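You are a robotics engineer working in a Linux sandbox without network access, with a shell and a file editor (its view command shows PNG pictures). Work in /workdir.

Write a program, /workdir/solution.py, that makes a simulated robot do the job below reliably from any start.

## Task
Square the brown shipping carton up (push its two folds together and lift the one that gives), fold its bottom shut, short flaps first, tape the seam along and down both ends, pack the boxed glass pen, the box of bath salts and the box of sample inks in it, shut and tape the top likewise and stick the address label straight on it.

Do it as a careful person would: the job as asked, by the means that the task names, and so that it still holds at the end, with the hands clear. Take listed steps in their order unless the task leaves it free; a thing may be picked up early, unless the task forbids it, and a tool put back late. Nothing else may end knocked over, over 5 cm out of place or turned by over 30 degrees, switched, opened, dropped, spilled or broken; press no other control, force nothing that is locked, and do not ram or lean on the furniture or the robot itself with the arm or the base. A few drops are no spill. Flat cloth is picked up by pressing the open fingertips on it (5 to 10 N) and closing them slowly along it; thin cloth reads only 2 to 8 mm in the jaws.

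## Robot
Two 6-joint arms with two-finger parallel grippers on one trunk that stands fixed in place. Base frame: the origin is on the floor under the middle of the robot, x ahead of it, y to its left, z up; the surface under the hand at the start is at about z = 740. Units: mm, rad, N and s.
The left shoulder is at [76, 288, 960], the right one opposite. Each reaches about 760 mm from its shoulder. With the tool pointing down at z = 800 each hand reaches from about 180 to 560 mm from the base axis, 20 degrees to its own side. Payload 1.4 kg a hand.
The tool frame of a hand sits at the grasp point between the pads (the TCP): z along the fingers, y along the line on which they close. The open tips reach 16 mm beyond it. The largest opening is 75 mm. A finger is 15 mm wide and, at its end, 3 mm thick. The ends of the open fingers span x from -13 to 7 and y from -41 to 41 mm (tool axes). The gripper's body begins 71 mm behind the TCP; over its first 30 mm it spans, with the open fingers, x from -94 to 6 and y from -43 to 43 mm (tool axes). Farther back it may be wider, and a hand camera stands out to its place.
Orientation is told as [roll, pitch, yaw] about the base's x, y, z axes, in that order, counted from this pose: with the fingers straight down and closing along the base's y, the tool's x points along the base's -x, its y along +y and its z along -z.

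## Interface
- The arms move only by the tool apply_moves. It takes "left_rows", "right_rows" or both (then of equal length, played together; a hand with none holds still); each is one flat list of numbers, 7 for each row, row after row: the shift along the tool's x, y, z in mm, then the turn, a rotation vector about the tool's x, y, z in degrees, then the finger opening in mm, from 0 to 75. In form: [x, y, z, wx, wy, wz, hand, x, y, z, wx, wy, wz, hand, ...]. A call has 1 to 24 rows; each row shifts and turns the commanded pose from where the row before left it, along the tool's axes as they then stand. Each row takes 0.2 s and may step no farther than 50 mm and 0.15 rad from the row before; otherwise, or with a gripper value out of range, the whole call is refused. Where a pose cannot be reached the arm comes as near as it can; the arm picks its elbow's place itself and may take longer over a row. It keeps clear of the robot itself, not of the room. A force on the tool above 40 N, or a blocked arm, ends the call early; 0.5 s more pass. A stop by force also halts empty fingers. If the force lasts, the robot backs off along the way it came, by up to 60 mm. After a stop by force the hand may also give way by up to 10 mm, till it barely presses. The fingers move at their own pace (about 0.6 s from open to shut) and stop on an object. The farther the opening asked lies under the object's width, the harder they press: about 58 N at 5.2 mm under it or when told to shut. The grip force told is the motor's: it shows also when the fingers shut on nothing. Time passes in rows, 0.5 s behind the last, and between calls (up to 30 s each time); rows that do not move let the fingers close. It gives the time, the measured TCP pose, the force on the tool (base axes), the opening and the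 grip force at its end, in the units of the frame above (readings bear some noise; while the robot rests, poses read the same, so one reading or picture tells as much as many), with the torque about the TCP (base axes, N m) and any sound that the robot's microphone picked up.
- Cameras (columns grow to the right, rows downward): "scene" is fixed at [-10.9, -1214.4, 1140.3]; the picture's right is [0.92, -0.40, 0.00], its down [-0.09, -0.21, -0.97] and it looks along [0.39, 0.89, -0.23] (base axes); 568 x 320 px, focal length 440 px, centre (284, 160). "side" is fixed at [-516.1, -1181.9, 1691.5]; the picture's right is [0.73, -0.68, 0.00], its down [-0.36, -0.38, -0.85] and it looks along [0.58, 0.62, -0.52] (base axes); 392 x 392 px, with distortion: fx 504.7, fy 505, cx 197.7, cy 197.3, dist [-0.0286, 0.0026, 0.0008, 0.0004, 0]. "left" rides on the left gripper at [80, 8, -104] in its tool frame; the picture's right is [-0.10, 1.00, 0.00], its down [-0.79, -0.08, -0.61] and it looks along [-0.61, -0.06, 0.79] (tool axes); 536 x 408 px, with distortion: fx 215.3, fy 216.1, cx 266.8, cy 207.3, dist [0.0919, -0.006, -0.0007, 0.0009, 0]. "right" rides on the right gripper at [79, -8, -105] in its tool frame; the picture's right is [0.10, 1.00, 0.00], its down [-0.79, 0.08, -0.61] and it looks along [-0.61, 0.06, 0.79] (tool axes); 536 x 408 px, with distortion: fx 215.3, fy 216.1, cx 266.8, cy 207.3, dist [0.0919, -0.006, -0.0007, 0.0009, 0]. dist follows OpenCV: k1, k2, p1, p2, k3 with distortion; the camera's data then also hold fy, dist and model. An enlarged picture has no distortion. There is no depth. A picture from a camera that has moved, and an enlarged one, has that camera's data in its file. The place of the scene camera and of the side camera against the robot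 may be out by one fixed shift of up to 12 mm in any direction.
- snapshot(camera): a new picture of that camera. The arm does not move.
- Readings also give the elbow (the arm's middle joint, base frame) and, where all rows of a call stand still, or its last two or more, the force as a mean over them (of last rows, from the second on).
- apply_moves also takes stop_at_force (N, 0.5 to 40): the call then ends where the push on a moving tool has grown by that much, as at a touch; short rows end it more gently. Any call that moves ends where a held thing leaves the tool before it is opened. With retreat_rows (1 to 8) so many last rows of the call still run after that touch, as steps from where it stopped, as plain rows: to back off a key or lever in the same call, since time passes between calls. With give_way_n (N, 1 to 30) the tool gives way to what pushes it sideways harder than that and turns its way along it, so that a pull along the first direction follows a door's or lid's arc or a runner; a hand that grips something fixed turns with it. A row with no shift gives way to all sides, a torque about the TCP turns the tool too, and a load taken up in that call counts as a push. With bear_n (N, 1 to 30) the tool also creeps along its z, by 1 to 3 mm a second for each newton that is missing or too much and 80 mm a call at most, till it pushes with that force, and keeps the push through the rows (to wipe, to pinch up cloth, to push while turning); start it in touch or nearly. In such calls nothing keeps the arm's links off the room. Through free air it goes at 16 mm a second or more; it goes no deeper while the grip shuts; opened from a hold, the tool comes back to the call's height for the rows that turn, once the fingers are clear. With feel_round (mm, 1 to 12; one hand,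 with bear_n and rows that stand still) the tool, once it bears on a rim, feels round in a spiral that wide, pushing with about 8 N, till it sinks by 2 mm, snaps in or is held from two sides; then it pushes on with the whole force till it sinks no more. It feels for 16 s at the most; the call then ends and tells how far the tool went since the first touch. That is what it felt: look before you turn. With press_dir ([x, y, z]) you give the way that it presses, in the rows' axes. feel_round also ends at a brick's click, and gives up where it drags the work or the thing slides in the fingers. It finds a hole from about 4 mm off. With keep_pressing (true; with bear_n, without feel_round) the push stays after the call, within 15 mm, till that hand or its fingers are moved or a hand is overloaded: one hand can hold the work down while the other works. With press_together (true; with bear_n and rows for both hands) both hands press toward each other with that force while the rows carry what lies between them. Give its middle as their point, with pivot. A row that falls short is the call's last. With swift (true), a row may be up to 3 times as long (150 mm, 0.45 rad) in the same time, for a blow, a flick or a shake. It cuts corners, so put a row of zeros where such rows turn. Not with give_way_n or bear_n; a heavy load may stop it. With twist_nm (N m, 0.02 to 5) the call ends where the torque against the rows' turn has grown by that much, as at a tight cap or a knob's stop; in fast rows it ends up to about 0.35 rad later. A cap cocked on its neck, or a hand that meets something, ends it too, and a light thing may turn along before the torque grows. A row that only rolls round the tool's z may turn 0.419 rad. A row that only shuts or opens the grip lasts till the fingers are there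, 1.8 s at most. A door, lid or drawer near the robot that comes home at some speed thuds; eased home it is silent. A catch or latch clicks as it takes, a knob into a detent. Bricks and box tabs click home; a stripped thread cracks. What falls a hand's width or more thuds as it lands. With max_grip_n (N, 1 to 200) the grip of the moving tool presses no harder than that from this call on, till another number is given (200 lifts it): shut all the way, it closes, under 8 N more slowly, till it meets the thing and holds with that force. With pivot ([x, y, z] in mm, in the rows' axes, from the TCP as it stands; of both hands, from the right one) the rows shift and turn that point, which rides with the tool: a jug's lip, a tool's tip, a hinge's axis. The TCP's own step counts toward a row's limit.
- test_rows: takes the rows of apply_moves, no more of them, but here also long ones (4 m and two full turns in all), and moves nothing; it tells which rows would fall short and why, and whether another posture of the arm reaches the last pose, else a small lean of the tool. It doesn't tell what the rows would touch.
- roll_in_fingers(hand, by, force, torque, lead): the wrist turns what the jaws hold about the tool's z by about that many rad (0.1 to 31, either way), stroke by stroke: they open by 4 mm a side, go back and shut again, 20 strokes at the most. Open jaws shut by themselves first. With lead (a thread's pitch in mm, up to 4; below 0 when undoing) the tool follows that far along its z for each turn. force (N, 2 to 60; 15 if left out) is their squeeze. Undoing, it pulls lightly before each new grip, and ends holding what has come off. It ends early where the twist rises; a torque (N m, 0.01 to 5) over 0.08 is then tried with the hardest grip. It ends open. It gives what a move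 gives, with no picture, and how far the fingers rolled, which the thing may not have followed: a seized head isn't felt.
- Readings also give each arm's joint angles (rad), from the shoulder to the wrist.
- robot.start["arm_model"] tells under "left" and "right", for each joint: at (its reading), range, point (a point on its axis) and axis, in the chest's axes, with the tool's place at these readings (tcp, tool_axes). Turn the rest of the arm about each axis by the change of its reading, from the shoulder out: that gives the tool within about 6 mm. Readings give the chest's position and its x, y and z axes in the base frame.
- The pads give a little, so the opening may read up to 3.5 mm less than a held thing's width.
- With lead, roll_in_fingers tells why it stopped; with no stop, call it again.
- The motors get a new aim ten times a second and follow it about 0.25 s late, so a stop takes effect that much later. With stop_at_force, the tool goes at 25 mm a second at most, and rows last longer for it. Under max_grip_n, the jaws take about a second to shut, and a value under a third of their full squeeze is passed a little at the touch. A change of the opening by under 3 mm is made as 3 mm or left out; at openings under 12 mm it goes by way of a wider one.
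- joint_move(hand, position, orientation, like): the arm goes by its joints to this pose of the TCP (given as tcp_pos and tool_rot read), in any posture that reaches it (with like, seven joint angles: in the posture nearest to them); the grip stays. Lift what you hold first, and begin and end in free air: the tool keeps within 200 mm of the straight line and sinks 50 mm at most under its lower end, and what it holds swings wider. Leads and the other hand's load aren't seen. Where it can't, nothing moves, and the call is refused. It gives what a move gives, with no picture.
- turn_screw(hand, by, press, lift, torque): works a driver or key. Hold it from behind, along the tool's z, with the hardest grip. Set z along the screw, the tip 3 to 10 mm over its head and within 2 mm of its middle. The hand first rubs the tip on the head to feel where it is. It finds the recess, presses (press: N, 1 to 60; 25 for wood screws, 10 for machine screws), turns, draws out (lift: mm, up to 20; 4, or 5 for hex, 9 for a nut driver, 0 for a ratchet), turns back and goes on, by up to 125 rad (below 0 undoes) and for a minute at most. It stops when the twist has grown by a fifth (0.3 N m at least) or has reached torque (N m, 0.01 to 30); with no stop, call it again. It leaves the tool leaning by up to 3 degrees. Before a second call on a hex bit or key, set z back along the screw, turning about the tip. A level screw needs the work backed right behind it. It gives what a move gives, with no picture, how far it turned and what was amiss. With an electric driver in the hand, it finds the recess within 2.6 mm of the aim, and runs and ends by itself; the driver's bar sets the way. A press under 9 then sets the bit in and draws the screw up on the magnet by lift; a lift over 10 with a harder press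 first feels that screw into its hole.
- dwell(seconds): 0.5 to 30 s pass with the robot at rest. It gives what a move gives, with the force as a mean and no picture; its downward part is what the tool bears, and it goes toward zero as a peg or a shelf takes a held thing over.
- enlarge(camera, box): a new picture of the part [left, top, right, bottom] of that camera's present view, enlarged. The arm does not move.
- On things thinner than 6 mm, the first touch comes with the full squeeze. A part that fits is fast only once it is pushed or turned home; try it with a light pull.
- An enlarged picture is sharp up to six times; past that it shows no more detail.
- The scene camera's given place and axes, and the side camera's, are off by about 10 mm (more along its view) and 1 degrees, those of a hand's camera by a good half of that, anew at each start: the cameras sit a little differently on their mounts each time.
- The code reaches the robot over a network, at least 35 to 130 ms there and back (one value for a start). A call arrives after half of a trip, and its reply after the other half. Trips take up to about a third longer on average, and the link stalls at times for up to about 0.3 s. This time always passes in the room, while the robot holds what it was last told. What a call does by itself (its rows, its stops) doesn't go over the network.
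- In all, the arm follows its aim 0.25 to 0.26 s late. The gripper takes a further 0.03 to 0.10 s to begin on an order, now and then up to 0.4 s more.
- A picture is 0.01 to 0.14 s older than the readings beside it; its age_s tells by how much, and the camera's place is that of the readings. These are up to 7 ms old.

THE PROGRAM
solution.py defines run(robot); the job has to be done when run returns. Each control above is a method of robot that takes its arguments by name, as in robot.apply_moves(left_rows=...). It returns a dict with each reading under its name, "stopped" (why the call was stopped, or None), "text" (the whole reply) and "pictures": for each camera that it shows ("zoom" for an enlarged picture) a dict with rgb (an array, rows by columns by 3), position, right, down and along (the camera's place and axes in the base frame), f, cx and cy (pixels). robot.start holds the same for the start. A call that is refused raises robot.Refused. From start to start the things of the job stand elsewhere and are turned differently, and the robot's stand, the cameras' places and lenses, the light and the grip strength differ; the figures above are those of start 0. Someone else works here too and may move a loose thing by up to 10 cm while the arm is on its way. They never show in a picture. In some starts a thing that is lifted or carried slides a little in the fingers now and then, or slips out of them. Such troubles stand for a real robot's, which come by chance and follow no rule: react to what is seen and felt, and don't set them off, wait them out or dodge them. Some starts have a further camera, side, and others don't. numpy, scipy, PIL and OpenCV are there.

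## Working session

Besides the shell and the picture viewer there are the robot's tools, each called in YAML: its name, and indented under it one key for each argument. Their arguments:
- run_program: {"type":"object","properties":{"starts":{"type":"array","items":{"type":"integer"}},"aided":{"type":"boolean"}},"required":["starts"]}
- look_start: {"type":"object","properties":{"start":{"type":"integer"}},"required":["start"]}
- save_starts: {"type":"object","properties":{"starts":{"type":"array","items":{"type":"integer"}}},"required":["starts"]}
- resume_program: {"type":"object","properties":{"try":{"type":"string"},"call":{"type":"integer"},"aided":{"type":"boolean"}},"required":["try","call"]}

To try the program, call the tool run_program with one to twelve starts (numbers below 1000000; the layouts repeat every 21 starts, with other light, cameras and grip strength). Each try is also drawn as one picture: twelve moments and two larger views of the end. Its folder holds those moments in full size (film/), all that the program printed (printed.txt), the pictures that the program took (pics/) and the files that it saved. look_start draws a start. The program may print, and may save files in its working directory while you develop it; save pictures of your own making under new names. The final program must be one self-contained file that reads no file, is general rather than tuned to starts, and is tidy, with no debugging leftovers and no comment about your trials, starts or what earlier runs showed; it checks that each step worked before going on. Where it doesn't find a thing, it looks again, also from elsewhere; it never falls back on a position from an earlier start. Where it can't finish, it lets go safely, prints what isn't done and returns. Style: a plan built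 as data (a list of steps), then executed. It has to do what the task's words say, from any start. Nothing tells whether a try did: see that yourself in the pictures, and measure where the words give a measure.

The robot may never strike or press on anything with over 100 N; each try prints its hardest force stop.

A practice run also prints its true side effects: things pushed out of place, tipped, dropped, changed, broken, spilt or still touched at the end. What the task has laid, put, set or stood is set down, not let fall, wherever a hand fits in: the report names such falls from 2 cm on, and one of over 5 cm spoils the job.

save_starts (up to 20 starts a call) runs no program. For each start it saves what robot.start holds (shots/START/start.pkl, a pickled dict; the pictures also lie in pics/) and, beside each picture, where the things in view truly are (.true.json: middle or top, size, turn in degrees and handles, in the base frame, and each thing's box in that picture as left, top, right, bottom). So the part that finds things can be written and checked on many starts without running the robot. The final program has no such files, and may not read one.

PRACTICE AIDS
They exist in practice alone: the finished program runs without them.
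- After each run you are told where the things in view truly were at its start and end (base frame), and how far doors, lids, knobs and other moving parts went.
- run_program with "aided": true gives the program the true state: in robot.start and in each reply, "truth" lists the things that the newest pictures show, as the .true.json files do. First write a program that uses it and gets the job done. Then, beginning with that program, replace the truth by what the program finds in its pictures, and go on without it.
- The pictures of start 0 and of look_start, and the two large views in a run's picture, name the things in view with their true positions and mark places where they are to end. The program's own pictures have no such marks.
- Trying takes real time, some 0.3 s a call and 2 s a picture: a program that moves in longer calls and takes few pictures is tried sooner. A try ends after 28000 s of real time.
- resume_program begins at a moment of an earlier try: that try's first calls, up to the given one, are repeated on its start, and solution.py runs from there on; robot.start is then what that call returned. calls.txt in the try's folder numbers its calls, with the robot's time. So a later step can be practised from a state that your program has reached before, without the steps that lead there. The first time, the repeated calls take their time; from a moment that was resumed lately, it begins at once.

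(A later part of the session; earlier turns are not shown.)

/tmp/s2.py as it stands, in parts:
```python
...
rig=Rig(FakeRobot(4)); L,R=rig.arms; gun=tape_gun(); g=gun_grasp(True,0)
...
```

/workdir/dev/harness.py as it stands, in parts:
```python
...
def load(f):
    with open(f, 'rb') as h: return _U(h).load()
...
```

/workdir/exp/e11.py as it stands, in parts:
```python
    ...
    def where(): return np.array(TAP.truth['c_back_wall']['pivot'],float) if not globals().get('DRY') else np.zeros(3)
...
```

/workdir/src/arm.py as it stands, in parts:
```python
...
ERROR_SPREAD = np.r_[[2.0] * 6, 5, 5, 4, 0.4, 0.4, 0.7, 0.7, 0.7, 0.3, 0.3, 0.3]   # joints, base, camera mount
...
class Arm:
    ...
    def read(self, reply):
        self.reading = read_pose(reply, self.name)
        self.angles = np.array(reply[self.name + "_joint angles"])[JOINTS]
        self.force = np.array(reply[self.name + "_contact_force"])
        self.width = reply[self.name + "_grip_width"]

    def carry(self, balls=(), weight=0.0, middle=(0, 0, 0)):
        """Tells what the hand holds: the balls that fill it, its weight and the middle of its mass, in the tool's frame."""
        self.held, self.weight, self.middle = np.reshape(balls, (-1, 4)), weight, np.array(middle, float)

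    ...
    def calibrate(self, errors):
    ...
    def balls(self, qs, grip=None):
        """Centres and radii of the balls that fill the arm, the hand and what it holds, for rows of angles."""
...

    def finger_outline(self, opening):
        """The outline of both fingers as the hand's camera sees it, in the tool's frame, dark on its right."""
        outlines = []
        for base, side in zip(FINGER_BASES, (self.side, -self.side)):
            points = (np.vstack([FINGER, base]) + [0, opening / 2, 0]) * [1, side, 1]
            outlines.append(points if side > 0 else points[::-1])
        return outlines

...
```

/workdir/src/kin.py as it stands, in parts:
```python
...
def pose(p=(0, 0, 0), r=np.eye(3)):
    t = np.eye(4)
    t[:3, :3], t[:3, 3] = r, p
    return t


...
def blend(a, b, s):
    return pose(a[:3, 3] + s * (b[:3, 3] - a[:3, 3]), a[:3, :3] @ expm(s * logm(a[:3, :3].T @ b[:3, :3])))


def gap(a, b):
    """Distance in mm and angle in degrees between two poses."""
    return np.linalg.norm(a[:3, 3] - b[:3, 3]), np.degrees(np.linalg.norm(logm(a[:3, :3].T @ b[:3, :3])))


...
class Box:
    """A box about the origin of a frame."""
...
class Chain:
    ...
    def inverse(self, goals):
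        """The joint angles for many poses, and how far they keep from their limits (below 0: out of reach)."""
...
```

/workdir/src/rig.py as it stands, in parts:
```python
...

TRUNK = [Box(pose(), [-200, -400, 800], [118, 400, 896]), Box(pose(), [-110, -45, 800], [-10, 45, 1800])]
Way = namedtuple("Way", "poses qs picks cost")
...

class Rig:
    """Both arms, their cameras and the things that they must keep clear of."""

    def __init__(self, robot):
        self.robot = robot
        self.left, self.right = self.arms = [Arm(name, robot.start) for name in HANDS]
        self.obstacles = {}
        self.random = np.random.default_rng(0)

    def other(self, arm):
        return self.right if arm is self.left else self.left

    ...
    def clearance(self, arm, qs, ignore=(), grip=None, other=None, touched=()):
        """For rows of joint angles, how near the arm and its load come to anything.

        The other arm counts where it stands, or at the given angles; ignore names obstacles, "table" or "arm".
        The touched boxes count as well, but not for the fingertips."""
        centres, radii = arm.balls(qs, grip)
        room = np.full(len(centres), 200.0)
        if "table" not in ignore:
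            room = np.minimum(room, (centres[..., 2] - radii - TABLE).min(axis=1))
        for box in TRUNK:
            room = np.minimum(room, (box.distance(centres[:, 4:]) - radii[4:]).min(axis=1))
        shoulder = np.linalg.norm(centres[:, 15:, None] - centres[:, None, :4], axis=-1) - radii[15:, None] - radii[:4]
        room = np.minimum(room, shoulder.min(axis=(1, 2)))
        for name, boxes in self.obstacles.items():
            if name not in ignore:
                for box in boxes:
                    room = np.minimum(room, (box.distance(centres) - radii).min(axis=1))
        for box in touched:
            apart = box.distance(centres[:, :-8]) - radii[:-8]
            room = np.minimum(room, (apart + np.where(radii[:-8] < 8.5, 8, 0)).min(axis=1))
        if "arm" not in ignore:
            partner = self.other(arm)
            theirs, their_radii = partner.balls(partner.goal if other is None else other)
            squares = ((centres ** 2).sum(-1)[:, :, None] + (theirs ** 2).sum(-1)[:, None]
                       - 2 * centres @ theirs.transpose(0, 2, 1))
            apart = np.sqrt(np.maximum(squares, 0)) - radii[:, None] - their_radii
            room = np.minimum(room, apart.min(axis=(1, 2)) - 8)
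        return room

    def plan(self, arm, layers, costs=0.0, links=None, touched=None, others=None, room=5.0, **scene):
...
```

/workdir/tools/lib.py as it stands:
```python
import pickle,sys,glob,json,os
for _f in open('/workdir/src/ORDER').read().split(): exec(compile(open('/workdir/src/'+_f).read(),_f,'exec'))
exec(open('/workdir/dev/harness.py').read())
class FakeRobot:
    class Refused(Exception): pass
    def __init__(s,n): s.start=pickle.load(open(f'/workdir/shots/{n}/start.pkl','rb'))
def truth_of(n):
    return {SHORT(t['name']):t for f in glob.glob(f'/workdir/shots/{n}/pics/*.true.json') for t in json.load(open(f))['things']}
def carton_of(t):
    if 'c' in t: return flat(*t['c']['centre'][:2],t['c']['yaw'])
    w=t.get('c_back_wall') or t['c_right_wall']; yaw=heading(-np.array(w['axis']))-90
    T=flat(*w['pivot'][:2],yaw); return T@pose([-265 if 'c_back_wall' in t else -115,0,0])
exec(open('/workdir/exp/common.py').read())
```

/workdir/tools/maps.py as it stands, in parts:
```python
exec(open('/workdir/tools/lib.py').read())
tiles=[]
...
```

```bash
cd /workdir && cat src/cam.py src/fit.py src/calib.py; cat exp/e12.py exp/e13.py exp/e19.py exp/e20.py exp/e21.py
```

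```text
# ----------------------------------------------------------------------------------------------------------------------
# Pictures, and fitting models to them
# ----------------------------------------------------------------------------------------------------------------------

TINTS = {"card": ([0.22, 0.30], [0.09, 0.12]), "table": ([0, 0], [0.07, 0.09])}


class Picture:
    """One picture with its lens. Points are given in the camera's frame: x right, y down, z ahead."""

    def __init__(self, data):
        self.rgb = np.asarray(data["rgb"], np.float32)
        self.height, self.width = self.rgb.shape[:2]
        self.focal = np.array([data["f"], data.get("fy", data["f"])])
        self.centre = np.array([data["cx"], data["cy"]]) - 0.5
        self.dist = np.array(data.get("dist", np.zeros(5)), float)
        self.read = pose(data["position"], axes(data["along"], data["right"]))
        self.frame = self.read

    def project(self, points):
        points = np.atleast_2d(points)
        xy = points[:, :2] / np.maximum(points[:, 2:], 1.0)
        xy *= np.minimum(1, 2.2 / np.maximum(np.linalg.norm(xy, axis=1, keepdims=True), 1e-9))
        x, y = xy.T
        k1, k2, p1, p2, k3 = self.dist
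        r2 = x * x + y * y
        radial = 1 + r2 * (k1 + r2 * (k2 + r2 * k3))
        bent = np.column_stack([x * radial + 2 * p1 * x * y + p2 * (r2 + 2 * x * x),
                                y * radial + p1 * (r2 + 2 * y * y) + 2 * p2 * x * y])
        return bent * self.focal + self.centre

    def rays(self, pixels):
        matrix = np.array([[self.focal[0], 0, self.centre[0]], [0, self.focal[1], self.centre[1]], [0, 0, 1]])
        stop = (cv2.TERM_CRITERIA_COUNT, 20, 0)
        xy = cv2.undistortPointsIter(np.asarray(pixels, float).reshape(-1, 1, 2), matrix, self.dist, None, None, stop)
        return np.column_stack([xy.reshape(-1, 2), np.ones(len(xy))])

    def inside(self, pixels, border=2):
        return ((pixels >= border) & (pixels <= [self.width - 1 - border, self.height - 1 - border])).all(axis=-1)

    def pixels(self, points):
        """Where points of the base frame appear."""
        points = np.asarray(points, float)
        return self.project(apply(inv(self.frame), points.reshape(-1, 3))).reshape(points.shape[:-1] + (2,))

    def on_plane(self, pixels, height):
        """The points of a level plane that these pixels show."""
        rays = self.rays(pixels) @ self.frame[:3, :3].T
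        return self.frame[:3, 3] + rays * ((height - self.frame[2, 3]) / np.minimum(rays[:, 2], -1e-3))[:, None]

    def covered(self, points, pixels):
        """Which points of the camera's frame are hidden by the hand or by the other arm."""
        u, v = np.clip(pixels.round().astype(int), 0, [self.width - 1, self.height - 1]).T
        balls = apply(inv(self.frame), self.blockers[:, :3])
        rays = points / np.linalg.norm(points, axis=1, keepdims=True)
        depth = np.clip(rays @ balls.T, 0, np.linalg.norm(points, axis=1, keepdims=True))
        aside = (balls ** 2).sum(axis=1) - 2 * depth * (rays @ balls.T) + depth ** 2
        return self.own[v, u] | (aside < (self.blockers[:, 3] + 3) ** 2).any(axis=1)

    def shows(self, points):
        """Which points of the base frame are in view."""
        seen = apply(inv(self.frame), np.reshape(points, (-1, 3)))
        pixels = self.project(seen)
        return (self.inside(pixels) & (seen[:, 2] > 15) & ~self.covered(seen, pixels)).reshape(np.shape(points)[:-1])

    def find_grey(self):
        """The colour of the bare table, or None where too little of it is in view."""
        v, u = np.mgrid[2:self.height:5, 2:self.width:5].reshape(2, -1)
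        x, y, _ = self.on_plane(np.column_stack([u, v]), TABLE).T
        colours = np.log(cv2.blur(self.rgb, (5, 5))[v, u] + 4)
        tints = -np.diff(colours, axis=1)
        bare = (x > 250) & (x < 750) & (np.abs(y + 150) < 650) & ~self.own[v, u] & (colours.mean(axis=1) > 4.2)
        bare &= (np.abs(tints[:, 0] - 0.02) < 0.13) & (np.abs(tints[:, 1] - 0.08) < 0.17)
        return np.exp(np.median(colours[bare], axis=0)) if bare.sum() > 400 else None

    @cached_property
    def colour(self):
        """The picture in units of the table's colour."""
        return ((self.rgb + 4) / self.grey).astype(np.float32)

    @cached_property
    def tint(self):
        """The logarithms of red over green and of green over blue."""
        return -np.diff(np.log(cv2.GaussianBlur(self.colour, (0, 0), 0.8)), axis=2)

    @cached_property
    def warmth(self):
        return self.colour[..., 0] - self.colour[..., 2]

    def like(self, material):
        """How much each pixel has this material's tint, from 0 to 1."""
        centre, spread = TINTS[material]
        return np.exp(-0.5 * ((((self.tint - centre) / spread) ** 2).sum(axis=2)) ** 2).astype(np.float32)


def sample(image, pixels):
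    return map_coordinates(image, [pixels[..., 1], pixels[..., 0]], order=1, mode="nearest")
def solve(residuals, x, sigma, centre=None, scale=1.0, rounds=6):
    """Robust least squares with a Gaussian prior. Gives the solution and its covariance."""
    x, sigma = np.array(x, float), np.asarray(sigma, float)
    centre = np.zeros(len(x)) if centre is None else np.asarray(centre, float)
    steps = np.diag(np.minimum(sigma, 1.0) * 1e-3)
    for _ in range(rounds):
        r = residuals(x)
        jac = np.column_stack([(residuals(x + s) - r) / s.max() for s in steps])
        step = np.zeros(len(x))
        for _ in range(5):
            weight = 1 / (1 + ((r + jac @ step) / scale) ** 2) / scale ** 2 / 4
            normal = jac.T @ (jac * weight[:, None]) + np.diag(sigma ** -2.0)
            step = -np.linalg.solve(normal, jac.T @ (weight * r) + (x - centre) / sigma ** 2)
        x += step
        if np.abs(step).max() < 0.02:
            break
    return x, np.linalg.inv(normal)


def along(segments, spacing):
    """Evenly spread places on line segments, as segment numbers and fractions."""
    counts = np.maximum(2, np.linalg.norm(segments[:, 1] - segments[:, 0], axis=1) / spacing).astype(int)
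    return np.repeat(np.arange(len(segments)), counts), np.concatenate([(np.arange(n) + 0.5) / n for n in counts])


class Edges:
    """Where the edges of a model are found in a picture.

    Segments are given in the camera's frame. With sign 1 the feature is higher on the right of a segment
    as the picture shows it, with -1 on its left, with 0 on either side."""

    def __init__(self, picture, feature, segments, search, least, sign=1, spacing=5.0, hidden=None):
        self.picture = picture
        index, part = along(segments, spacing)
        a, b = segments[index, 0], segments[index, 1]
        points = a + part[:, None] * (b - a)
        pixels = picture.project(points)
        tangent = picture.project(points + 0.01 * (b - a)) - pixels
        tangent /= np.linalg.norm(tangent, axis=1, keepdims=True) + 1e-9
        normal = tangent[:, ::-1] * [-1, 1]
        seen = picture.inside(pixels, 4) & (points[:, 2] > 15)
        if hasattr(picture, "own"):
            seen &= ~picture.covered(points, pixels)
        if hidden is not None:
            seen &= ~hidden(points, index)
        offsets = np.arange(-search - 1.5, search + 1.6, 0.5)
        line = pixels[:, None] + offsets[None, :, None] * normal[:, None]
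        profile = sum(sample(feature, line + k * tangent[:, None]) for k in (-1.2, 0, 1.2)) / 3
        slope = gaussian_filter1d(profile, 1.4, axis=1, order=1) * 2
        sign = np.broadcast_to(sign, len(segments))[index, None]
        slope = np.where(sign == 0, np.abs(slope), slope * sign)
        slope[~picture.inside(line)] = 0
        peak = (slope[:, 3:-3] >= slope[:, 2:-4]) & (slope[:, 3:-3] >= slope[:, 4:-2])
        score = np.minimum(slope[:, 3:-3], 4 * least) + 0.05 * slope[:, 3:-3]
        j = np.argmax(peak * score * (1 - 0.4 * np.abs(offsets[3:-3]) / search), axis=1) + 3
        k = np.arange(len(j))
        before, here, after = slope[k, j - 1], slope[k, j], slope[k, j + 1]
        shift = offsets[j] + 0.25 * np.clip((before - after) / np.minimum(before - 2 * here + after, -1e-6), -1, 1)
        found = seen & (here > least) & peak[k, j - 3]
        self.expected = np.bincount(index[seen], minlength=len(segments))
        self.index, self.part, self.normal = index[found], part[found], normal[found]
        self.pixels = (pixels + shift[:, None] * normal)[found]

    def residuals(self, segments):
        a, b = segments[self.index, 0], segments[self.index, 1]
        pixels = self.picture.project(a + self.part[:, None] * (b - a)) if len(a) else self.pixels
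        return ((pixels - self.pixels) * self.normal).sum(axis=1)

    def support(self, segments, within=1.0):
        """For each segment, how many of its places lie on an edge."""
        return np.bincount(self.index[np.abs(self.residuals(segments)) < within], minlength=len(self.expected))


def chain_of(points):
    points = np.asarray(points, float)
    return np.stack([points[:-1], points[1:]], axis=1)
# ----------------------------------------------------------------------------------------------------------------------
# Finding the flat carton, and calibrating the arms on it
# ----------------------------------------------------------------------------------------------------------------------


def flat_outline():
    """The upper face's edges of the flat carton, clockwise from above, about the middle of its lower long wall."""
    def edge(*corners):
        return [[x, y, min(12.5, 7 + (x + 115) * 5.5 / 150)] for x, y in corners]
    half = [edge((-111.6, 52), (-111.6, 128)), edge((-111.6, 128), (32, 128)), edge((38, 131.4), (261.8, 131.4)),
            edge((261.8, 131.4), (261.8, 55.5)), edge((32, 128), (32, 55.5)), edge((38, 55.5), (38, 131.4))]
    return np.vstack([half, np.array(half)[:, ::-1] * [1, -1, 1]])


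FLAT_OUTLINE = flat_outline()
FLAT_MIDDLE = np.array([75.0, 0, 10])


def spot_flat_carton(picture, near=None):
    """Searches a picture for the flat carton. Gives its frame and how well it fits, from 0 to 1."""
    cell = 5.0
    xs, ys = np.meshgrid(np.arange(0, 900, cell), np.arange(-800, 450, cell))
    points = np.stack([xs, ys, np.full_like(xs, TABLE + 10)], axis=-1)
    card = sample(picture.like("card"), picture.pixels(points))
    votes = ((2 * card - 1) * picture.shows(points)).astype(np.float32)
    u, v = np.meshgrid(*[np.arange(-56, 57) * cell] * 2)
    best = (-1, None)
    for yaw in np.arange(-130, -49, 2.0):
        local = np.abs(np.stack([u, v], axis=-1) @ rot(Z, yaw)[:2, :2]) - [187, 130]
        outside = local.max(axis=-1)
        kernel = np.where(outside < 0, 1 + 2.0 * (outside > -25), -3.0 * (outside < 25)).astype(np.float32)
        score = cv2.filter2D(votes, -1, kernel / np.abs(kernel).sum(), borderType=cv2.BORDER_CONSTANT)
        allowed = (xs > 230) & (xs < 720) if near is None else np.hypot(xs - near[0], ys - near[1]) < 130
        k = np.argmax(np.where(allowed, score, -1))
        if score.flat[k] > best[0]:
            best = (score.flat[k], flat(xs.flat[k], ys.flat[k], yaw) @ pose(-FLAT_MIDDLE * [1, 1, 0]))
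    return best[1], best[0]


def outline_edges(picture, view, search):
    return Edges(picture, picture.warmth, apply(view, FLAT_OUTLINE), search, 0.04, spacing=6)


def fit_flat_carton(picture, frame):
    """Lays the flat carton's outline on a picture. Gives its edges and its pose for the camera, or None."""
    start, x = inv(picture.frame) @ frame, np.zeros(6)
    middle = pose(FLAT_MIDDLE)
    for search, scale in ((16, 3), (10, 2), (6, 1), (3, 0.5), (2, 0.4)):
        outline = lambda x: apply(start @ middle @ twist(x) @ inv(middle), FLAT_OUTLINE)
        edges = outline_edges(picture, start @ middle @ twist(x) @ inv(middle), search)
        if search > 8:
            keep = edges.index % 6 < 4
            edges.index, edges.part, edges.normal, edges.pixels = (a[keep] for a in (edges.index, edges.part, edges.normal, edges.pixels))
        if len(edges.index) < 40:
            return None
        x, _ = solve(lambda x: edges.residuals(outline(x)), x, [20, 20, 12, 3, 3, 4], scale=scale)
    support = edges.support(outline(x))
    if support.sum() < 0.7 * edges.expected.sum() or (support >= 5).sum() < 7:
        return None
    return edges, start @ middle @ twist(x) @ inv(middle)


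class Calibration:
    """Finds the errors of both arms, and where the flat carton lies, from pictures of it."""

    def __init__(self, rig):
        self.rig, self.views, self.places = rig, [], []

    def camera(self, arm, bent, errors):
        return arm.base(errors) @ arm.motors.forward(bent + np.radians(errors[:6])) @ arm.mount @ twist(errors[11:])

    def add(self, picture):
        """Takes a picture in, if it shows the carton well enough."""
        fit = fit_flat_carton(picture, self.carton) if self.places else None
        if fit is None:
            frame, score = spot_flat_carton(picture)
            fit = fit_flat_carton(picture, frame) if score > 0.35 else None
        if fit is None:
            return False
        seen = picture.frame @ fit[1]
        known = sum(view[0].arm is picture.arm for view in self.views) >= 2
        if not self.places or np.linalg.norm(apply(seen, FLAT_MIDDLE) - apply(self.carton, FLAT_MIDDLE)) > (14 if known else 40):
            self.places.append([seen[0, 3], seen[1, 3], heading(seen[:, 0])])
        self.views.append((picture, fit[0], len(self.places) - 1))
        self.update()
        return True

    @property
    def carton(self):
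        return flat(*self.places[-1])

    def update(self):
        n, arms = len(ERROR_SPREAD), self.rig.arms

        def residuals(arm, x):
            result = [np.zeros(0)]
            for picture, edges, place in self.views:
                if picture.arm is arm:
                    view = inv(self.camera(arm, picture.bent, x[:n])) @ flat(*x[n + 3 * place:n + 3 * place + 3])
                    result.append(edges.residuals(apply(view, FLAT_OUTLINE))[::2])
            return np.concatenate(result)

        cache = {}

        def both(x):
            parts = []
            for k, arm in enumerate(arms):
                own = np.r_[x[k * n:(k + 1) * n], x[2 * n:]]
                key = (k, own.tobytes())
                if key not in cache:
                    cache[key] = residuals(arm, own)
                parts.append(cache[key])
            return np.concatenate(parts)

        x = np.concatenate([arm.errors for arm in arms] + self.places)
        sigma = np.r_[ERROR_SPREAD, ERROR_SPREAD, [100.0] * (3 * len(self.places))]
        centre = np.r_[np.zeros(2 * n), x[2 * n:]]
        for scale in (5, 1.5):
            x, covariance = solve(both, x, sigma, centre, scale, rounds=2)
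        self.misfit = np.median(np.abs(both(x)))
        self.places = list(x[2 * n:].reshape(-1, 3))
        for k, arm in enumerate(arms):
            arm.calibrate(x[k * n:(k + 1) * n])
        for picture, _, _ in self.views:
            picture.frame = self.camera(picture.arm, picture.bent, picture.arm.errors)

    def next_view(self, arm):
        """The free posture from which another picture of the carton tells most about this arm."""
        def slopes(bent):
            here = self.camera(arm, bent, arm.errors)
            moves = [inv(here) @ self.camera(arm, bent, arm.errors + 0.01 * step) for step in np.diag(ERROR_SPREAD)]
            return np.array([np.r_[m[:3, 3], np.degrees(logm(m[:3, :3])) / 0.25] for m in moves]).T * 100

        known = np.eye(len(ERROR_SPREAD))
        for picture, _, _ in self.views:
            if picture.arm is arm:
                known += slopes(picture.bent).T @ slopes(picture.bent)
        random, middle = self.rig.random, apply(self.carton, FLAT_MIDDLE)
        eyes = random.uniform([180, middle[1] - 230, 940], [600, middle[1] + 280, 1130], (500, 3))
        goals = [aimed(arm, eye, middle + random.normal(0, 20, 3), random.uniform(-110, 110), 14) for eye in eyes]
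        qs, slack = arm.chain.inverse(goals)
        qs = qs[slack > 0]
        qs = qs[self.rig.clearance(arm, qs) > 40]
        best = (-1, None)
        for q in qs[:60]:
            corners = apply(inv(arm.chain.forward(q) @ arm.camera) @ self.carton, FLAT_OUTLINE.reshape(-1, 3))
            pixels = arm.lens.project(corners)
            if (arm.lens.inside(pixels) & (pixels[:, 1] < 290)).mean() > 0.8:
                jac = slopes(q - np.radians(arm.errors[:6]))
                best = max(best, (np.linalg.slogdet(known + jac.T @ jac)[1], q), key=lambda b: b[0])
        return best[1]


def aimed(arm, eye, at, roll=0.0, above=20.0):
    """The tool's pose that puts its camera at the eye, with a point so many degrees above the picture's middle."""
    sight = unit(np.asarray(at, float) - eye)
    ahead = unit((np.asarray(at, float) - arm.chain.points[0]) * [1, 1, 0]) + 0.6 * Z
    return pose(eye, axes(sight, np.cross(ahead, sight)) @ rot(Z, roll) @ rot(X, -above)) @ inv(arm.camera)
def site_of(c):
    f=c.wall('front'); return flat(f[0,3],f[1,3],heading(f[:3,0]))
def run(robot):
    WHY[0]=True
    job=begin(robot,'009*/ck_0090*'); rig=job.rig; L,R=rig.arms; h=hand(job); t_obstacles(job); dry=globals().get('DRY')
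    h.place_carton(lying_carton(job.C,2)); h.sync('start')
    goal=flat(390,-210,-106)
    h.slide(job.C,goal); h.sync('slid'); site=site_of(h.carton); checkpoint(job,'slid')
    ph=RAISING+overbending(66); ways=h.plan_bending(site,ph); tell(ways); print([list(map(int,w.picks)) for w in ways.values()])
    h.bend(site,ph,ways); h.place_carton(lying_carton(site,90)); h.sync('square'); checkpoint(job,'square')
    move(h,bottom_up(395,-190,-16),force=6); checkpoint(job,'up')
def run(robot):
    WHY[0]=True
    job=begin(robot,'025*/ck_0125*'); rig=job.rig; L,R=rig.arms; h=hand(job); t_obstacles(job); dry=globals().get('DRY')
    h.see()
    move(h,bottom_up(420,-170,8),force=7); checkpoint(job,'up')
def side_of(c,arm,walls): return max(walls,key=lambda w: arm.side*c.wall(w)[1,3])
def back_off(h,p,M):
    last=p.angles[-1]; A=np.linspace(last,0.6*last-4,5)[1:]
    h.push_flaps(p,A,M*np.array([.7,.4,.1,0]),rows=2)
    h.rig.straight({a:shifted(a.target,22*Z) for a in p.ways}); h.sync('free')
def run(robot):
    WHY[0]=True
    job=begin(robot,'029*/ck_0160*'); rig=job.rig; L,R=rig.arms; h=hand(job); t_obstacles(job); dry=globals().get('DRY')
    c=h.see()
    p=h.plan_folding({a:((side_of(c,a,SHORT_WALLS),BOTTOM),0) for a in rig.arms},np.array([78,90,105,120,137]),lambda a:np.interp(a,[0,90,130],[62,56,52]))
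    M=h.fold(p,lambda a:np.interp(a,[78,137],[0,150])); rig.call('dwell',seconds=12); back_off(h,p,M); checkpoint(job,'short')
    for w in SHORT_WALLS: h.carton.flaps[w,BOTTOM]=90
    p=h.plan_folding({L:(('back',BOTTOM),-20),R:(('front',BOTTOM),20)},np.array([0,15,30,45,60,75,90]),lambda a:np.interp(a,[0,90],[62,56])); tell(p.ways)
    h.sync()
    M=h.fold(p,lambda a:np.interp(a,[0,16,30,50,90],[0,380,480,480,300])); rig.call('dwell',seconds=10); h.note('held'); scene('long',at=c.frame[:3,3]+50*Z)
    back_off(h,p,M); checkpoint(job,'long')
def back_off(h,p,M):
    last=p.angles[-1]; A=np.linspace(last,0.6*last-4,5)[1:]
    h.push_flaps(p,A,M*np.array([.7,.4,.1,0]),rows=2)
    h.rig.straight({a:shifted(a.target,22*Z) for a in p.ways}); h.sync('free')
def run(robot):
    WHY[0]=True
    job=begin(robot,'031*/ck_0197*'); rig=job.rig; L,R=rig.arms; h=hand(job); t_obstacles(job); dry=globals().get('DRY')
    c=h.see()
    for w in SHORT_WALLS: h.carton.flaps[w,BOTTOM]=90
    p=h.plan_folding({L:(('back',BOTTOM),-20),R:(('front',BOTTOM),20)},np.array([0,15,30,45,60,75,90]),lambda a:np.interp(a,[0,90],[60,54])); tell(p.ways)
    h.sync()
    M=h.fold(p,lambda a:np.interp(a,[0,14,25,55,70,90],[0,350,430,430,340,260])); rig.call('dwell',seconds=10); h.note('held'); scene('long',at=c.frame[:3,3]+50*Z)
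    back_off(h,p,M); checkpoint(job,'long')
def tgun(job):
    t=TAP.truth['red_tape_gun']; print('gun',{k:v for k,v in t.items() if k not in('name','box','size')}); return tframe(job,'red_tape_gun')
def run(robot):
    WHY[0]=True
    job=begin(robot,'035*/ck_0220*'); rig=job.rig; L,R=rig.arms; h=hand(job); t_obstacles(job); dry=globals().get('DRY')
    c=h.see(); del rig.obstacles['red_tape_gun']
    k=Carrying(rig); gun=job.gun=tape_gun(); k.place(gun,tgun(job)); job.gun_home=gun.frame
    park(rig,L)
    A=[gun_grasp(False,l) for l in (0,10,20,30,40)]; B=[gun_grasp(True,l) for l in (0,8,15)]
    spots=[gun.lying(x,y,yaw) for x in range(420,601,40) for y in range(-700,-399,40) for yaw in range(-180,180,15)]
    t0=time.time()
    ca=k.rate(R,gun,gun.frame,A)[0]; cs=k.rate(R,gun,spots,A); cb=k.rate(R,gun,spots,B)
    tot=(ca+cs).min(1)+cb[:,0]+np.array([sum(np.divide(gap(s,gun.frame),(100,90))) for s in spots])
    free=np.array([min(b.distance(np.vstack([x.balls(24) for x in gun.boxes(s)])[:,:3]).min() for n,bs in rig.obstacles.items() if n!=gun.name for b in bs) if np.isfinite(t) else 0 for s,t in zip(spots,tot)])
    tot[free<70]=np.inf
    print(ca,time.time()-t0)
    for i in np.argsort(tot)[:12]: print(spots[i][:2,3],round(heading(spots[i][:,0])),round(tot[i],1),cs[i],cb[i],round(free[i]))
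    i=np.argmin(tot); a=A[np.argmin(ca+cs[i])]
    k.hover(R,gun,a)
    if not dry:
        rig.call('dwell',seconds=6); rig.look(R); k.place(gun,tgun(job)); k.hover(R,gun,a)
    print(k.take(R,gun,a),R.width)
    if dry: k.hold(R,gun,a)
    k.set_down(R,gun,spots[i])
    k.hover(R,gun,B[0])
    if not dry:
        rig.look(R); print(gun.frame[:3,3]); k.place(gun,tgun(job)); print(gun.frame[:3,3]); k.hover(R,gun,B[0])
    print(k.take(R,gun,B[0]),R.width)
    if dry: k.hold(R,gun,B[0])
    rig.look(R); tgun(job); print((R.tool@inv(gun.grasp))[:3,3]); checkpoint(job,'gunB')
```

View /workdir/start0/pics/000_scene.png

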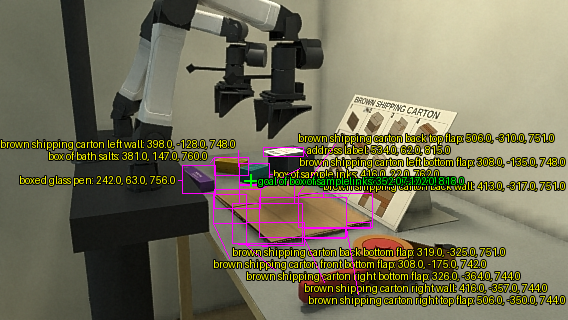

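```bash
cd /workdir && cat exp/e27.py && ls runs | tail -12 && ls runs/044*/ && cat build.sh tools/log.sh
```

```text
def rows_to(arm,poses):
    out=[]; s=arm.sent
    for p in poses:
        st=inv(s)@p; s=p; out+=[*st[:3,3],*np.degrees(logm(st[:3,:3])),arm.grip]
    return [float(x) for x in out]
def run(robot):
    job=begin(robot,'035*/ck_0220*'); rig=job.rig; L,R=rig.arms; h=hand(job); h.see()
    rig.travel(L,np.array([0,0,1.7,1.0,1.57,0])); rig.travel(R,np.array([0,0,1.7,1.0,1.57,0])); rig.fingers({L:30,R:30})
    rig.obstacles={}; rng=np.random.default_rng(1); data=[]
    for a in rig.arms: a.calibrate(np.zeros(len(ERROR_SPREAD)))
    def ok(a,p0,p1):
        qs,s=a.chain.inverse(line([p0,p1],20,5)); return qs if s.min()>0.02 and (len(qs)<2 or np.abs(np.diff(qs,axis=0)).max()<.4) else None
    def rnd(a,lo,hi):
        while True:
            P=poses_of(rng.uniform(lo,hi,(50,3))*[1,a.side,1],ANY_TURN[rng.integers(0,len(ANY_TURN),50)]); q,s=a.chain.inverse(P)
            for p in P[s>0.05]:
                qs=ok(a,a.sent,p)
                if qs is not None: return p,qs
    t0=time.time()
    while len(data)<900 and time.time()-t0<420 and not (globals().get('DRY') and len(data)>5):
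        A,B=(L,R) if rng.random()<.5 else (R,L); body=len(data)%4==3
        pb,qb=rnd(B,[250,-150,780],[550,250,1100]) if not body else (B.sent,B.chain.inverse(B.sent)[0])
        for _ in range(6):
            pa,qa=rnd(A,[220,-50,780],[550,450,1150])
            n=max(len(qa),len(qb)); QA,QB=(q[np.linspace(0,len(q)-1,n).round().astype(int)] for q in (qa,qb))
            if rig.clearance(A,QA,other=QB,ignore=('table',)).min()<(15 if body else 45): continue
            tgt=rng.uniform([-50,-350,760],[120,350,1100]) if body else B.balls(qb[-1])[0][0][rng.integers(8,30)]+rng.normal(0,40,3)
            src=A.balls(qa[-1])[0][0][rng.integers(8,40)]
            pe=shifted(pa,tgt-src); qs,s=A.chain.inverse(line([pa,pe],10,5)); k=np.argmax(np.r_[s,-1]<0.02)
            if k<4: continue
            pe=A.chain.forward(qs[k-1])
            if rig.clearance(A,qs[:k],other=qb[-1][None],ignore=('table',)).min()>(40 if body else 20): continue
            txt='' if globals().get('DRY') else robot.test_rows(**{A.name+'_rows':rows_to(A,[pa,pe]),B.name+'_rows':rows_to(B,[pb,pb])})['text']
            data.append(dict(A=A.name,pa=pa,pe=pe,pb=pb,text=txt)); break
    pickle.dump(data,open('probe.pkl','wb')); print(len(data),time.time()-t0)
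    for d in data[:8]: print(d['text'][:200])
033_start4
034_start4
035_start4
036_start4
037_start4
038_start4
039_start4
040_start4
041_start4
042_start4
043_start4
044_start4
calls.txt
film
film.png
printed.txt
probe.pkl
solution.py
#!/bin/bash
# build.sh [extra files...]: sources + harness + extras -> solution.py ; no extras = final program
cd /workdir
python3 - "$@" <<'P'
import sys
parts=[open('src/'+f).read().strip('\n') for f in open('src/ORDER').read().split()]
if len(sys.argv)>1: parts+=[open(f).read().strip('\n') for f in ['dev/harness.py']+sys.argv[1:]]
s='\n\n\n'.join(parts)+'\n'
compile(s,'solution.py','exec'); open('solution.py','w').write(s)
P
#!/bin/bash
d=$(ls -d /workdir/runs/* | tail -1); sed 's/ z \[[^]]*\] c / c /' $d/printed.txt | cut -c1-${3:-200} | sed -n "${1:-1},${2:-20}p"
```

```bash
cd /workdir && python3 - <<'P'
import re
s=open('src/rig.py').read()
s=s.replace("TRUNK = [Box(pose(), [-200, -400, 800], [118, 400, 896]), Box(pose(), [-110, -45, 800], [-10, 45, 1800])]",
"TRUNK = [Box(pose(), [-200, -400, 740], [164, 400, 905]), Box(pose(), [-120, -55, 800], [0, 55, 1800])]")
s=s.replace("room = np.minimum(room, shoulder.min(axis=(1, 2)))","room = np.minimum(room, shoulder.min(axis=(1, 2)) - 10)")
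old=s[s.index('        if "arm" not in ignore:\n'):s.index('        return room\n')]
new='''        if "arm" not in ignore:
            partner = self.other(arm)
            theirs = partner.goal if other is None else other
            room = np.minimum(room, between((centres, radii), partner.balls(theirs)) - 8)
            bent = partner.push if other is None else 0
            room = np.minimum(room, between(arm.commanded_balls(qs, grip), partner.commanded_balls(theirs + bent)))
'''
s=s.replace(old,new)
s=s.replace('''class Rig:
''','''def between(ours, theirs):
    """For rows of two sets of balls, how near they come to each other."""
    (a, a_radii), (b, b_radii) = ours, theirs
    squares = (a ** 2).sum(-1)[:, :, None] + (b ** 2).sum(-1)[:, None] - 2 * a @ b.transpose(0, 2, 1)
    return (np.sqrt(np.maximum(squares, 0)) - a_radii[:, None] - b_radii).min(axis=(1, 2))


class Rig:
''',1)
open('src/rig.py','w').write(s)
s=open('src/arm.py').read()
s=s.replace('''    def finger_outline(self, opening):''','''    def commanded_balls(self, qs, grip=None):
        """The balls as the robot's own guard against collisions takes them: by the motors, wider and without the load."""
        centres, radii = self.balls(qs - np.radians(self.errors[:6]), grip)
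        links = len(self.link_balls)
        own = np.r_[:links, links + len(self.held):len(radii)]
        return centres[:, own] - self.errors[6:9], radii[own] + np.where(own < links, 11, 2)

    def finger_outline(self, opening):''')
open('src/arm.py','w').write(s)
P
cat > /tmp/chk.py <<'P'
exec(open('/workdir/tools/lib.py').read())
import re
job=load(glob.glob('/workdir/runs/035*/ck_0220*')[0])['job']; rig=job.rig; L,R=rig.arms
for a in rig.arms:
    a.carry(); a.thrust=np.zeros(3); a.calibrate(np.zeros(len(ERROR_SPREAD))); a.grip=30
D=pickle.load(open('/workdir/runs/044_start4/probe.pkl','rb'))
print(len(D)); 
import collections
print(collections.Counter(re.sub(r'[-\d.]+','#',d['text'])[:150] for d in D).most_common(8))
print([d['text'] for d in D if 'other arm' in d['text']][:2])
P
python3 /tmp/chk.py
```

```text
900
[('right hand would fall short: row # (row #: the arm would meet the other arm; short by # mm and # rad; another posture of the arm reaches the last pose', 258), ('every row is in reach', 229), ('left hand would fall short: row # (row #: the arm would meet the other arm; short by # mm and # rad; another posture of the arm reaches the last pose)', 206), ("right hand would fall short: row # (row #: the arm would meet the robot's body; short by # mm and # rad; no clear posture reaches the last pose from h", 80), ("left hand would fall short: row # (row #: the arm would meet the robot's body; short by # mm and # rad; no clear posture reaches the last pose from he", 72), ('right hand would fall short: row # (row #: the arm would meet the other arm; short by # mm and # rad; no clear posture reaches the last pose from here', 18), ("left hand would fall short: row #, # (row #: the arm would meet the robot's body; short by # mm and # rad; no clear posture reaches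 the last pose from", 11), ('left hand would fall short: row # (row #: the arm would meet the other arm; short by # mm and # rad; no clear posture reaches the last pose from here;', 11)]
["left hand would fall short: row 1, 2 (row 1: the arm would meet the robot's body; short by 22.0 mm and 0.087 rad; no clear posture reaches the last pose from here; it does with the tool turned by [-0.052, 0.244, -0.105] rad about the base axes)\nright hand would fall short: row 2 (row 2: the arm would meet the other arm; short by 130.0 mm and 0.0 rad; another posture of the arm reaches the last pose)", 'left hand would fall short: row 2 (row 2: the arm would meet the other arm; short by 150.0 mm and 0.0 rad; another posture of the arm reaches the last pose)']
```

```bash
cd /workdir && cat >> /tmp/chk.py <<'P'
rig.obstacles={}
vals=[];body=[]
for d in D:
    A=L if d['A']=='left' else R; B=rig.other(A)
    if d['text'].count('would fall short')!=1 or not d['text'].startswith(d['A']) or 'row 1' in d['text']: continue
    s=float(re.search(r'short by ([\d.]+)',d['text']).group(1)); n=gap(d['pa'],d['pe'])[0]
    if s>n: continue
    p=blend(d['pa'],d['pe'],1-s/n); q=A.chain.inverse(p)[0]; qb=B.chain.inverse(d['pb'])[0]
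    c=rig.clearance(A,q,other=qb,ignore=('table',))[0]
    (vals if 'other arm' in d['text'] else body).append(c)
for v in (vals,body): print(len(v),np.percentile(v,[1,10,25,50,75,90,95,99,100]))
P
python3 /tmp/chk.py | tail -2
```

```text
495 [-43.4 -32.5 -26.  -17.1  -8.6  -3.3  -1.    2.8  18.4]
156 [-58.  -43.8 -31.5 -15.6  -7.2   0.1   1.    5.3  31.4]
```

```bash
cd /workdir && for e in e12 e13 e19 e20; do ./build.sh exp/common.py exp/h.py exp/$e.py && python3 tools/dry.py 4 2>&1 | grep -v CHECK | cut -c1-220 | tail -5; done; ./build.sh exp/common.py exp/h.py exp/tape.py exp/e26.py && python3 tools/dry.py 4 2>&1 | cut -c1-220 | tail -12
```

```text
  no plan right 17 layers: 0:-1['table']
[75, 0]
left cost 25.9 z [[0.1, -1.0, -0.2], [-0.2, -0.9, -0.2], [-0.4, -0.9, -0.2]] q [[37, 47, 125, -64, 47, -74], [24, 63, 55, 57, 11, -54]]
right cost 6.3 z [[0.6, 0.7, -0.4], [0.6, 0.7, -0.4], [0.6, 0.7, -0.4]] q [[-37, 29, 130, 18, 23, -20], [-37, 20, 128, 31, 23, -21]]
dry ok: robot s 88 cpu s 2
  no plan right 17 layers: 10:reach(-4) 11:reach(-8) 12:reach(-11) 13:reach(-15) 14:reach(-19) 15:reach(-17) 16:reach(-24)
[75, 0]
left cost 8.8 z [[0.0, -1.0, -0.2], [-0.0, -1.0, -0.0], [0.1, -1.0, -0.1]] q [[34, 47, 120, -58, 37, -61], [22, 42, 125, -67, 28, 37]]
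right cost 13.9 z [[0.3, 0.9, -0.3], [0.3, 0.9, -0.3], [0.3, 0.9, -0.3]] q [[-40, 55, 111, 64, 27, 80], [-30, 51, 99, 64, 21, 75]]
dry ok: robot s 28 cpu s 1
160  at [ 418.6 -174.4  871.4] x [0.09, -1.0, -0.0] z [-0.0, 0.0, -1.0] corner 92.4 bot(f,r,b,l) [-1.5 77.1 -1.5 79.5] top [-0.   0.   0.   0.8]
  no plan left 7 layers: 4:-5['arm'] 5:1['touched'] 6:-8['arm']
left cost 55.6 z [[-0.1, -1.0, -0.2], [-0.0, -0.7, -0.7], [0.1, -0.5, -0.8]] q [[28, 66, 39, 19, 23, 79], [39, 49, 51, 53, 68, 98]]
right cost 11.1 z [[0.9, -0.0, -0.4], [0.8, 0.2, -0.6], [0.6, 0.3, -0.8]] q [[39, -38, 149, 11, 125, 65], [11, -10, 133, 18, 81, 80]]
dry ok: robot s 46 cpu s 2
197  at [ 418.7 -174.3  871.4] x [0.09, -1.0, 0.0] z [-0.0, -0.0, -1.0] corner 92.2 bot(f,r,b,l) [-1.5 87.9 -1.4 88.4] top [-0.   0.   0.9  0.8]
left cost 55.4 z [[-0.1, -1.0, -0.2], [-0.0, -0.7, -0.7], [0.1, -0.5, -0.8]] q [[28, 66, 40, 19, 23, 79], [39, 50, 50, 54, 68, 98]]
right cost 10.8 z [[0.9, -0.0, -0.4], [0.8, 0.2, -0.6], [0.6, 0.3, -0.8]] q [[39, -38, 149, 11, 125, 65], [11, -11, 133, 18, 81, 80]]
dry ok: robot s 32 cpu s 1
270  at [ 411.8 -176.9  871.5] x [0.13, -0.99, 0.0] z [-0.0, -0.0, -1.0] corner 89.3 bot(f,r,b,l) [53.1 87.9 45.8 88.3] top [ 1.5  0.  -0.2  0.8]
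left cost 0.2 z [[0.1, -0.7, -0.7], [0.1, -0.7, -0.7], [0.1, -0.7, -0.7]] q [[43, 31, 74, 32, 61, -27], [43, 32, 81, 25, 61, -27]]
CHECKPOINT 279 ready
  no plan left 4 layers: 1:-2['arm']
-40 None
-20 14.602518450203082
left cost 14.6 z [[0.5, -0.4, -0.8], [0.6, -0.5, -0.7], [0.5, -0.4, -0.8]] q [[54, 42, 61, 37, 100, 14], [54, 42, 61, 37, 100, 14]]
CHECKPOINT 297 edge
CHECKPOINT 315 taped
dry ok: robot s 80 cpu s 1
```

resume_program:
  try: "036_start4"
  call: 270
  aided: true

```text
start 4: the program ran to its end; ended at 732 s after 57 calls; force stops 0; side effects: po gun is still touched; picture: runs/045_start4/film.png
truly, at the start (base frame, mm): brown shipping carton middle [353.0, -154.0, 742.0], turned -77.0 degrees; boxed glass pen middle [313.0, 116.0, 756.0], turned 73.0 degrees; brown shipping carton inside top [305.0, -165.0, 818.0], turned -77.0 degrees; box of bath salts middle [478.0, 219.0, 760.0], turned -14.0 degrees; box of sample inks middle [436.0, 91.0, 762.0], turned -161.0 degrees; address label middle [581.0, 65.0, 815.0], turned -85.0 degrees; brown shipping carton left wall middle [344.0, -115.0, 748.0], turned to 2.0 degrees (shut 90.0, open 0.0); brown shipping carton front bottom flap middle [262.0, -175.0, 742.0], turned to 0.0 degrees (shut 90.0, open 0.0); brown shipping carton back wall middle [386.0, -301.0, 751.0], turned to 178.0 degrees (shut 90.0, open 0.0); brown shipping carton left bottom flap middle [257.0, -135.0, 748.0], turned to 0.0 degrees (shut 90.0, open 0.0); brown shipping carton back bottom flap middle [295.0, -321.0, 751.0], turned to 0.0 degrees (shut 90.0, open 0.0); brown shipping carton front top flap middle [445.0, -134.0, 742.0], turned to 0.0 degrees (shut 90.0, open 0.0); brown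 shipping carton left top flap middle [432.0, -95.0, 748.0], turned to 0.0 degrees (shut 90.0, open 0.0); brown shipping carton right wall middle [395.0, -340.0, 744.0], turned to 2.0 degrees (shut 90.0, open 0.0); brown shipping carton back top flap middle [478.0, -280.0, 751.0], turned to 0.0 degrees (shut 90.0, open 0.0); brown shipping carton right bottom flap middle [307.0, -359.0, 744.0], turned to -0.0 degrees (shut 90.0, open 0.0)
truly, at the end (base frame, mm): brown shipping carton middle [313.0, -179.0, 859.0], turned 10.0 degrees; boxed glass pen middle [295.0, 322.0, 756.0], turned 79.0 degrees; box of bath salts middle [502.0, 368.0, 760.0], turned -1.0 degrees; box of sample inks middle [412.0, 321.0, 762.0], turned -151.0 degrees; address label middle [581.0, 65.0, 815.0], turned -85.0 degrees; red tape gun middle [456.0, -525.0, 813.0], turned 44.0 degrees; brown shipping carton right bottom flap middle [381.0, -114.0, 937.0], turned to 90.0 degrees (shut 90.0, open 0.0); brown shipping carton back bottom flap middle [418.0, -104.0, 859.0], turned to 90.3 degrees (shut 90.0, open 0.0); brown shipping carton front bottom flap middle [341.0, -117.0, 858.0], turned to 90.3 degrees (shut 90.0, open 0.0); brown shipping carton right wall middle [390.0, -165.0, 975.0], turned to 89.5 degrees (shut 90.0, open 0.0); brown shipping carton back wall middle [465.0, -152.0, 858.0], turned to 90.5 degrees (shut 90.0, open 0.0); brown shipping carton left bottom flap middle [379.0, -114.0, 780.0], turned to 90.0 degrees (shut 90.0, open 0.0); brown shipping carton left wall middle [388.0, -165.0, 742.0], turned to 89.5 degrees (shut 90.0, open 0.0); brown shipping carton right top flap middle [406.0, -254.0, 975.0], turned to 0.1 degrees (shut 90.0, open 0.0); brown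 shipping carton back top flap middle [480.0, -244.0, 858.0], turned to 1.2 degrees (shut 90.0, open 0.0); brown shipping carton front top flap middle [329.0, -271.0, 859.0], turned to -1.4 degrees (shut 90.0, open 0.0)
truly, parts that move: brown shipping carton left wall turns from 90 (shut) to 0 (open) degrees: 2 at the start, 2 to 89.5 on the way, 89.5 at the end; brown shipping carton front bottom flap turns from 90 (shut) to 0 (open) degrees: 0 at the start, 0 to 90.3 on the way, 90.3 at the end; brown shipping carton back wall turns from 90 (shut) to 0 (open) degrees: 178 at the start, 90.5 to 178 on the way, 90.5 at the end; brown shipping carton left bottom flap turns from 90 (shut) to 0 (open) degrees: 0 at the start, 0 to 90 on the way, 90 at the end; brown shipping carton back bottom flap turns from 90 (shut) to 0 (open) degrees: 0 at the start, 0 to 90.3 on the way, 90.3 at the end; brown shipping carton front top flap turns from 90 (shut) to 0 (open) degrees: 0 at the start, -1.4 to 1.5 on the way, -1.4 at the end; brown shipping carton left top flap turns from 90 (shut) to 0 (open) degrees: 0 at the start, 0 to 0.9 on the way, 0.9 at the end; brown shipping carton right wall turns from 90 (shut) to 0 (open) degrees: 2 at the start, 2 to 89.5 on the way, 89.5 at the end
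 -0.0 [90 90 90 90] [1 0 0 1] L [-20.6  -1.8   1.1]
  >> 310  ['right hand out of reach, approached as far as the arm can: row 1 (row 1: the arm would meet the other arm; short by 21.0 mm and 0.07 rad)']
310 (-125, 12, 8, 0, -6) roller [-97.3  -6.1  10. ] a 7.7 | carton [-0.9  0.4 -0. ] yaw -0.0 [90 90 90 90] [1 0 0 1] L [-20.6  -1.8   1.1]
  >> 311  ['right hand out of reach, approached as far as the arm can: row 1 (row 1: the arm would meet the other arm; short by 23.0 mm and 0.052 rad)']
311 (-130, 12, 8, 0, -6) roller [-97.3  -6.1  10. ] a 7.7 | carton [-0.9  0.4 -0. ] yaw -0.0 [90 90 90 90] [1 0 0 1] L [-20.6  -1.8   1.1]
  >> 312  ['right hand out of reach, approached as far as the arm can: row 1 (row 1: the arm would meet the other arm; short by 19.0 mm and 0.052 rad)']
312 (-130.5, -12, 8, 5, 0) roller [-97.5  -6.   10.1] a 7.8 | carton [-0.9  0.4 -0. ] yaw -0.0 [90 90 90 90] [1 0 0 1] L [-20.6  -1.8   1.1]
  >> 313  ['right hand out of reach, approached as far as the arm can: row 1 (row 1: the arm would meet the other arm; short by 19.0 mm and 0.052 rad)']
313 (-130.5, -52, 8, 5, 0) roller [-97.2  -6.5  10.2] a 7.8 | carton [-0.9  0.4 -0. ] yaw -0.0 [90 90 90 90] [1 0 0 1] L [-20.6  -1.8   1.1]
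  >> 314  ['right hand out of reach, approached as far as the arm can: row 1 (row 1: the arm would meet the other arm; short by 18.0 mm and 0.052 rad)']
314 (-133, -54, 8, 0, 0) roller [-97.2  -6.5  10.2] a 7.8 | carton [-0.9  0.4 -0. ] yaw -0.0 [90 90 90 90] [1 0 0 1] L [-20.6  -1.8   1.1]
  >> 317  ['heard: rip']
317 (-133, -56, 20, 0, 0) roller [-130.7    4.1    3.7] a 14.6 | carton [-11.    0.7   7.9] yaw -0.1 [90 90 90 90] [1 0 0 1] L [-617.1  -71.   101.4]
318 (-133, -56, 35, 0, 0) roller [-120.4    8.     4. ] a 29.8 | carton [-3.8  1.4  2.2] yaw -0.1 [90 90 90 90] [1 0 1 1] L [-617.1  -71.   101.4]
319 (-135, -56, 45, 0, 0) roller [-149.8   23.1    4.5] a 48.8 | carton [-21.3   3.1  14.8] yaw -0.1 [90 90 90 90] [-1  0  1  1] L [-617.1  -71.   101.4]
320 (-137, -56, 52, 0, 0) roller [-160.1    8.8  -60.7] a 59.5 | carton [-53.7 -16.5  22.7] yaw 27.6 [90 90 90 90] [-1  0  1  1] L [-617.1  -71.1  101.8]
  >> 321  ['heard: snap']
321 (-140, -56, 60, 0, 0) roller [-159.3    7.7  -59.2] a 67.3 | carton [-21.9 -18.2 -12.9] yaw 88.7 [90 90 90 90] [-1  0  1  1] L [-617.   -71.5  101.3]
322 (-200, -50, 60, 0, 0) roller [-219.2    6.4  -47.4] a 68.1 | carton [-21.9 -18.2 -13. ] yaw 83.2 [90 90 90 90] [-1  0  1  1] L [-617.   -71.5  101.3]
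CHECKPOINT 327 taped
```

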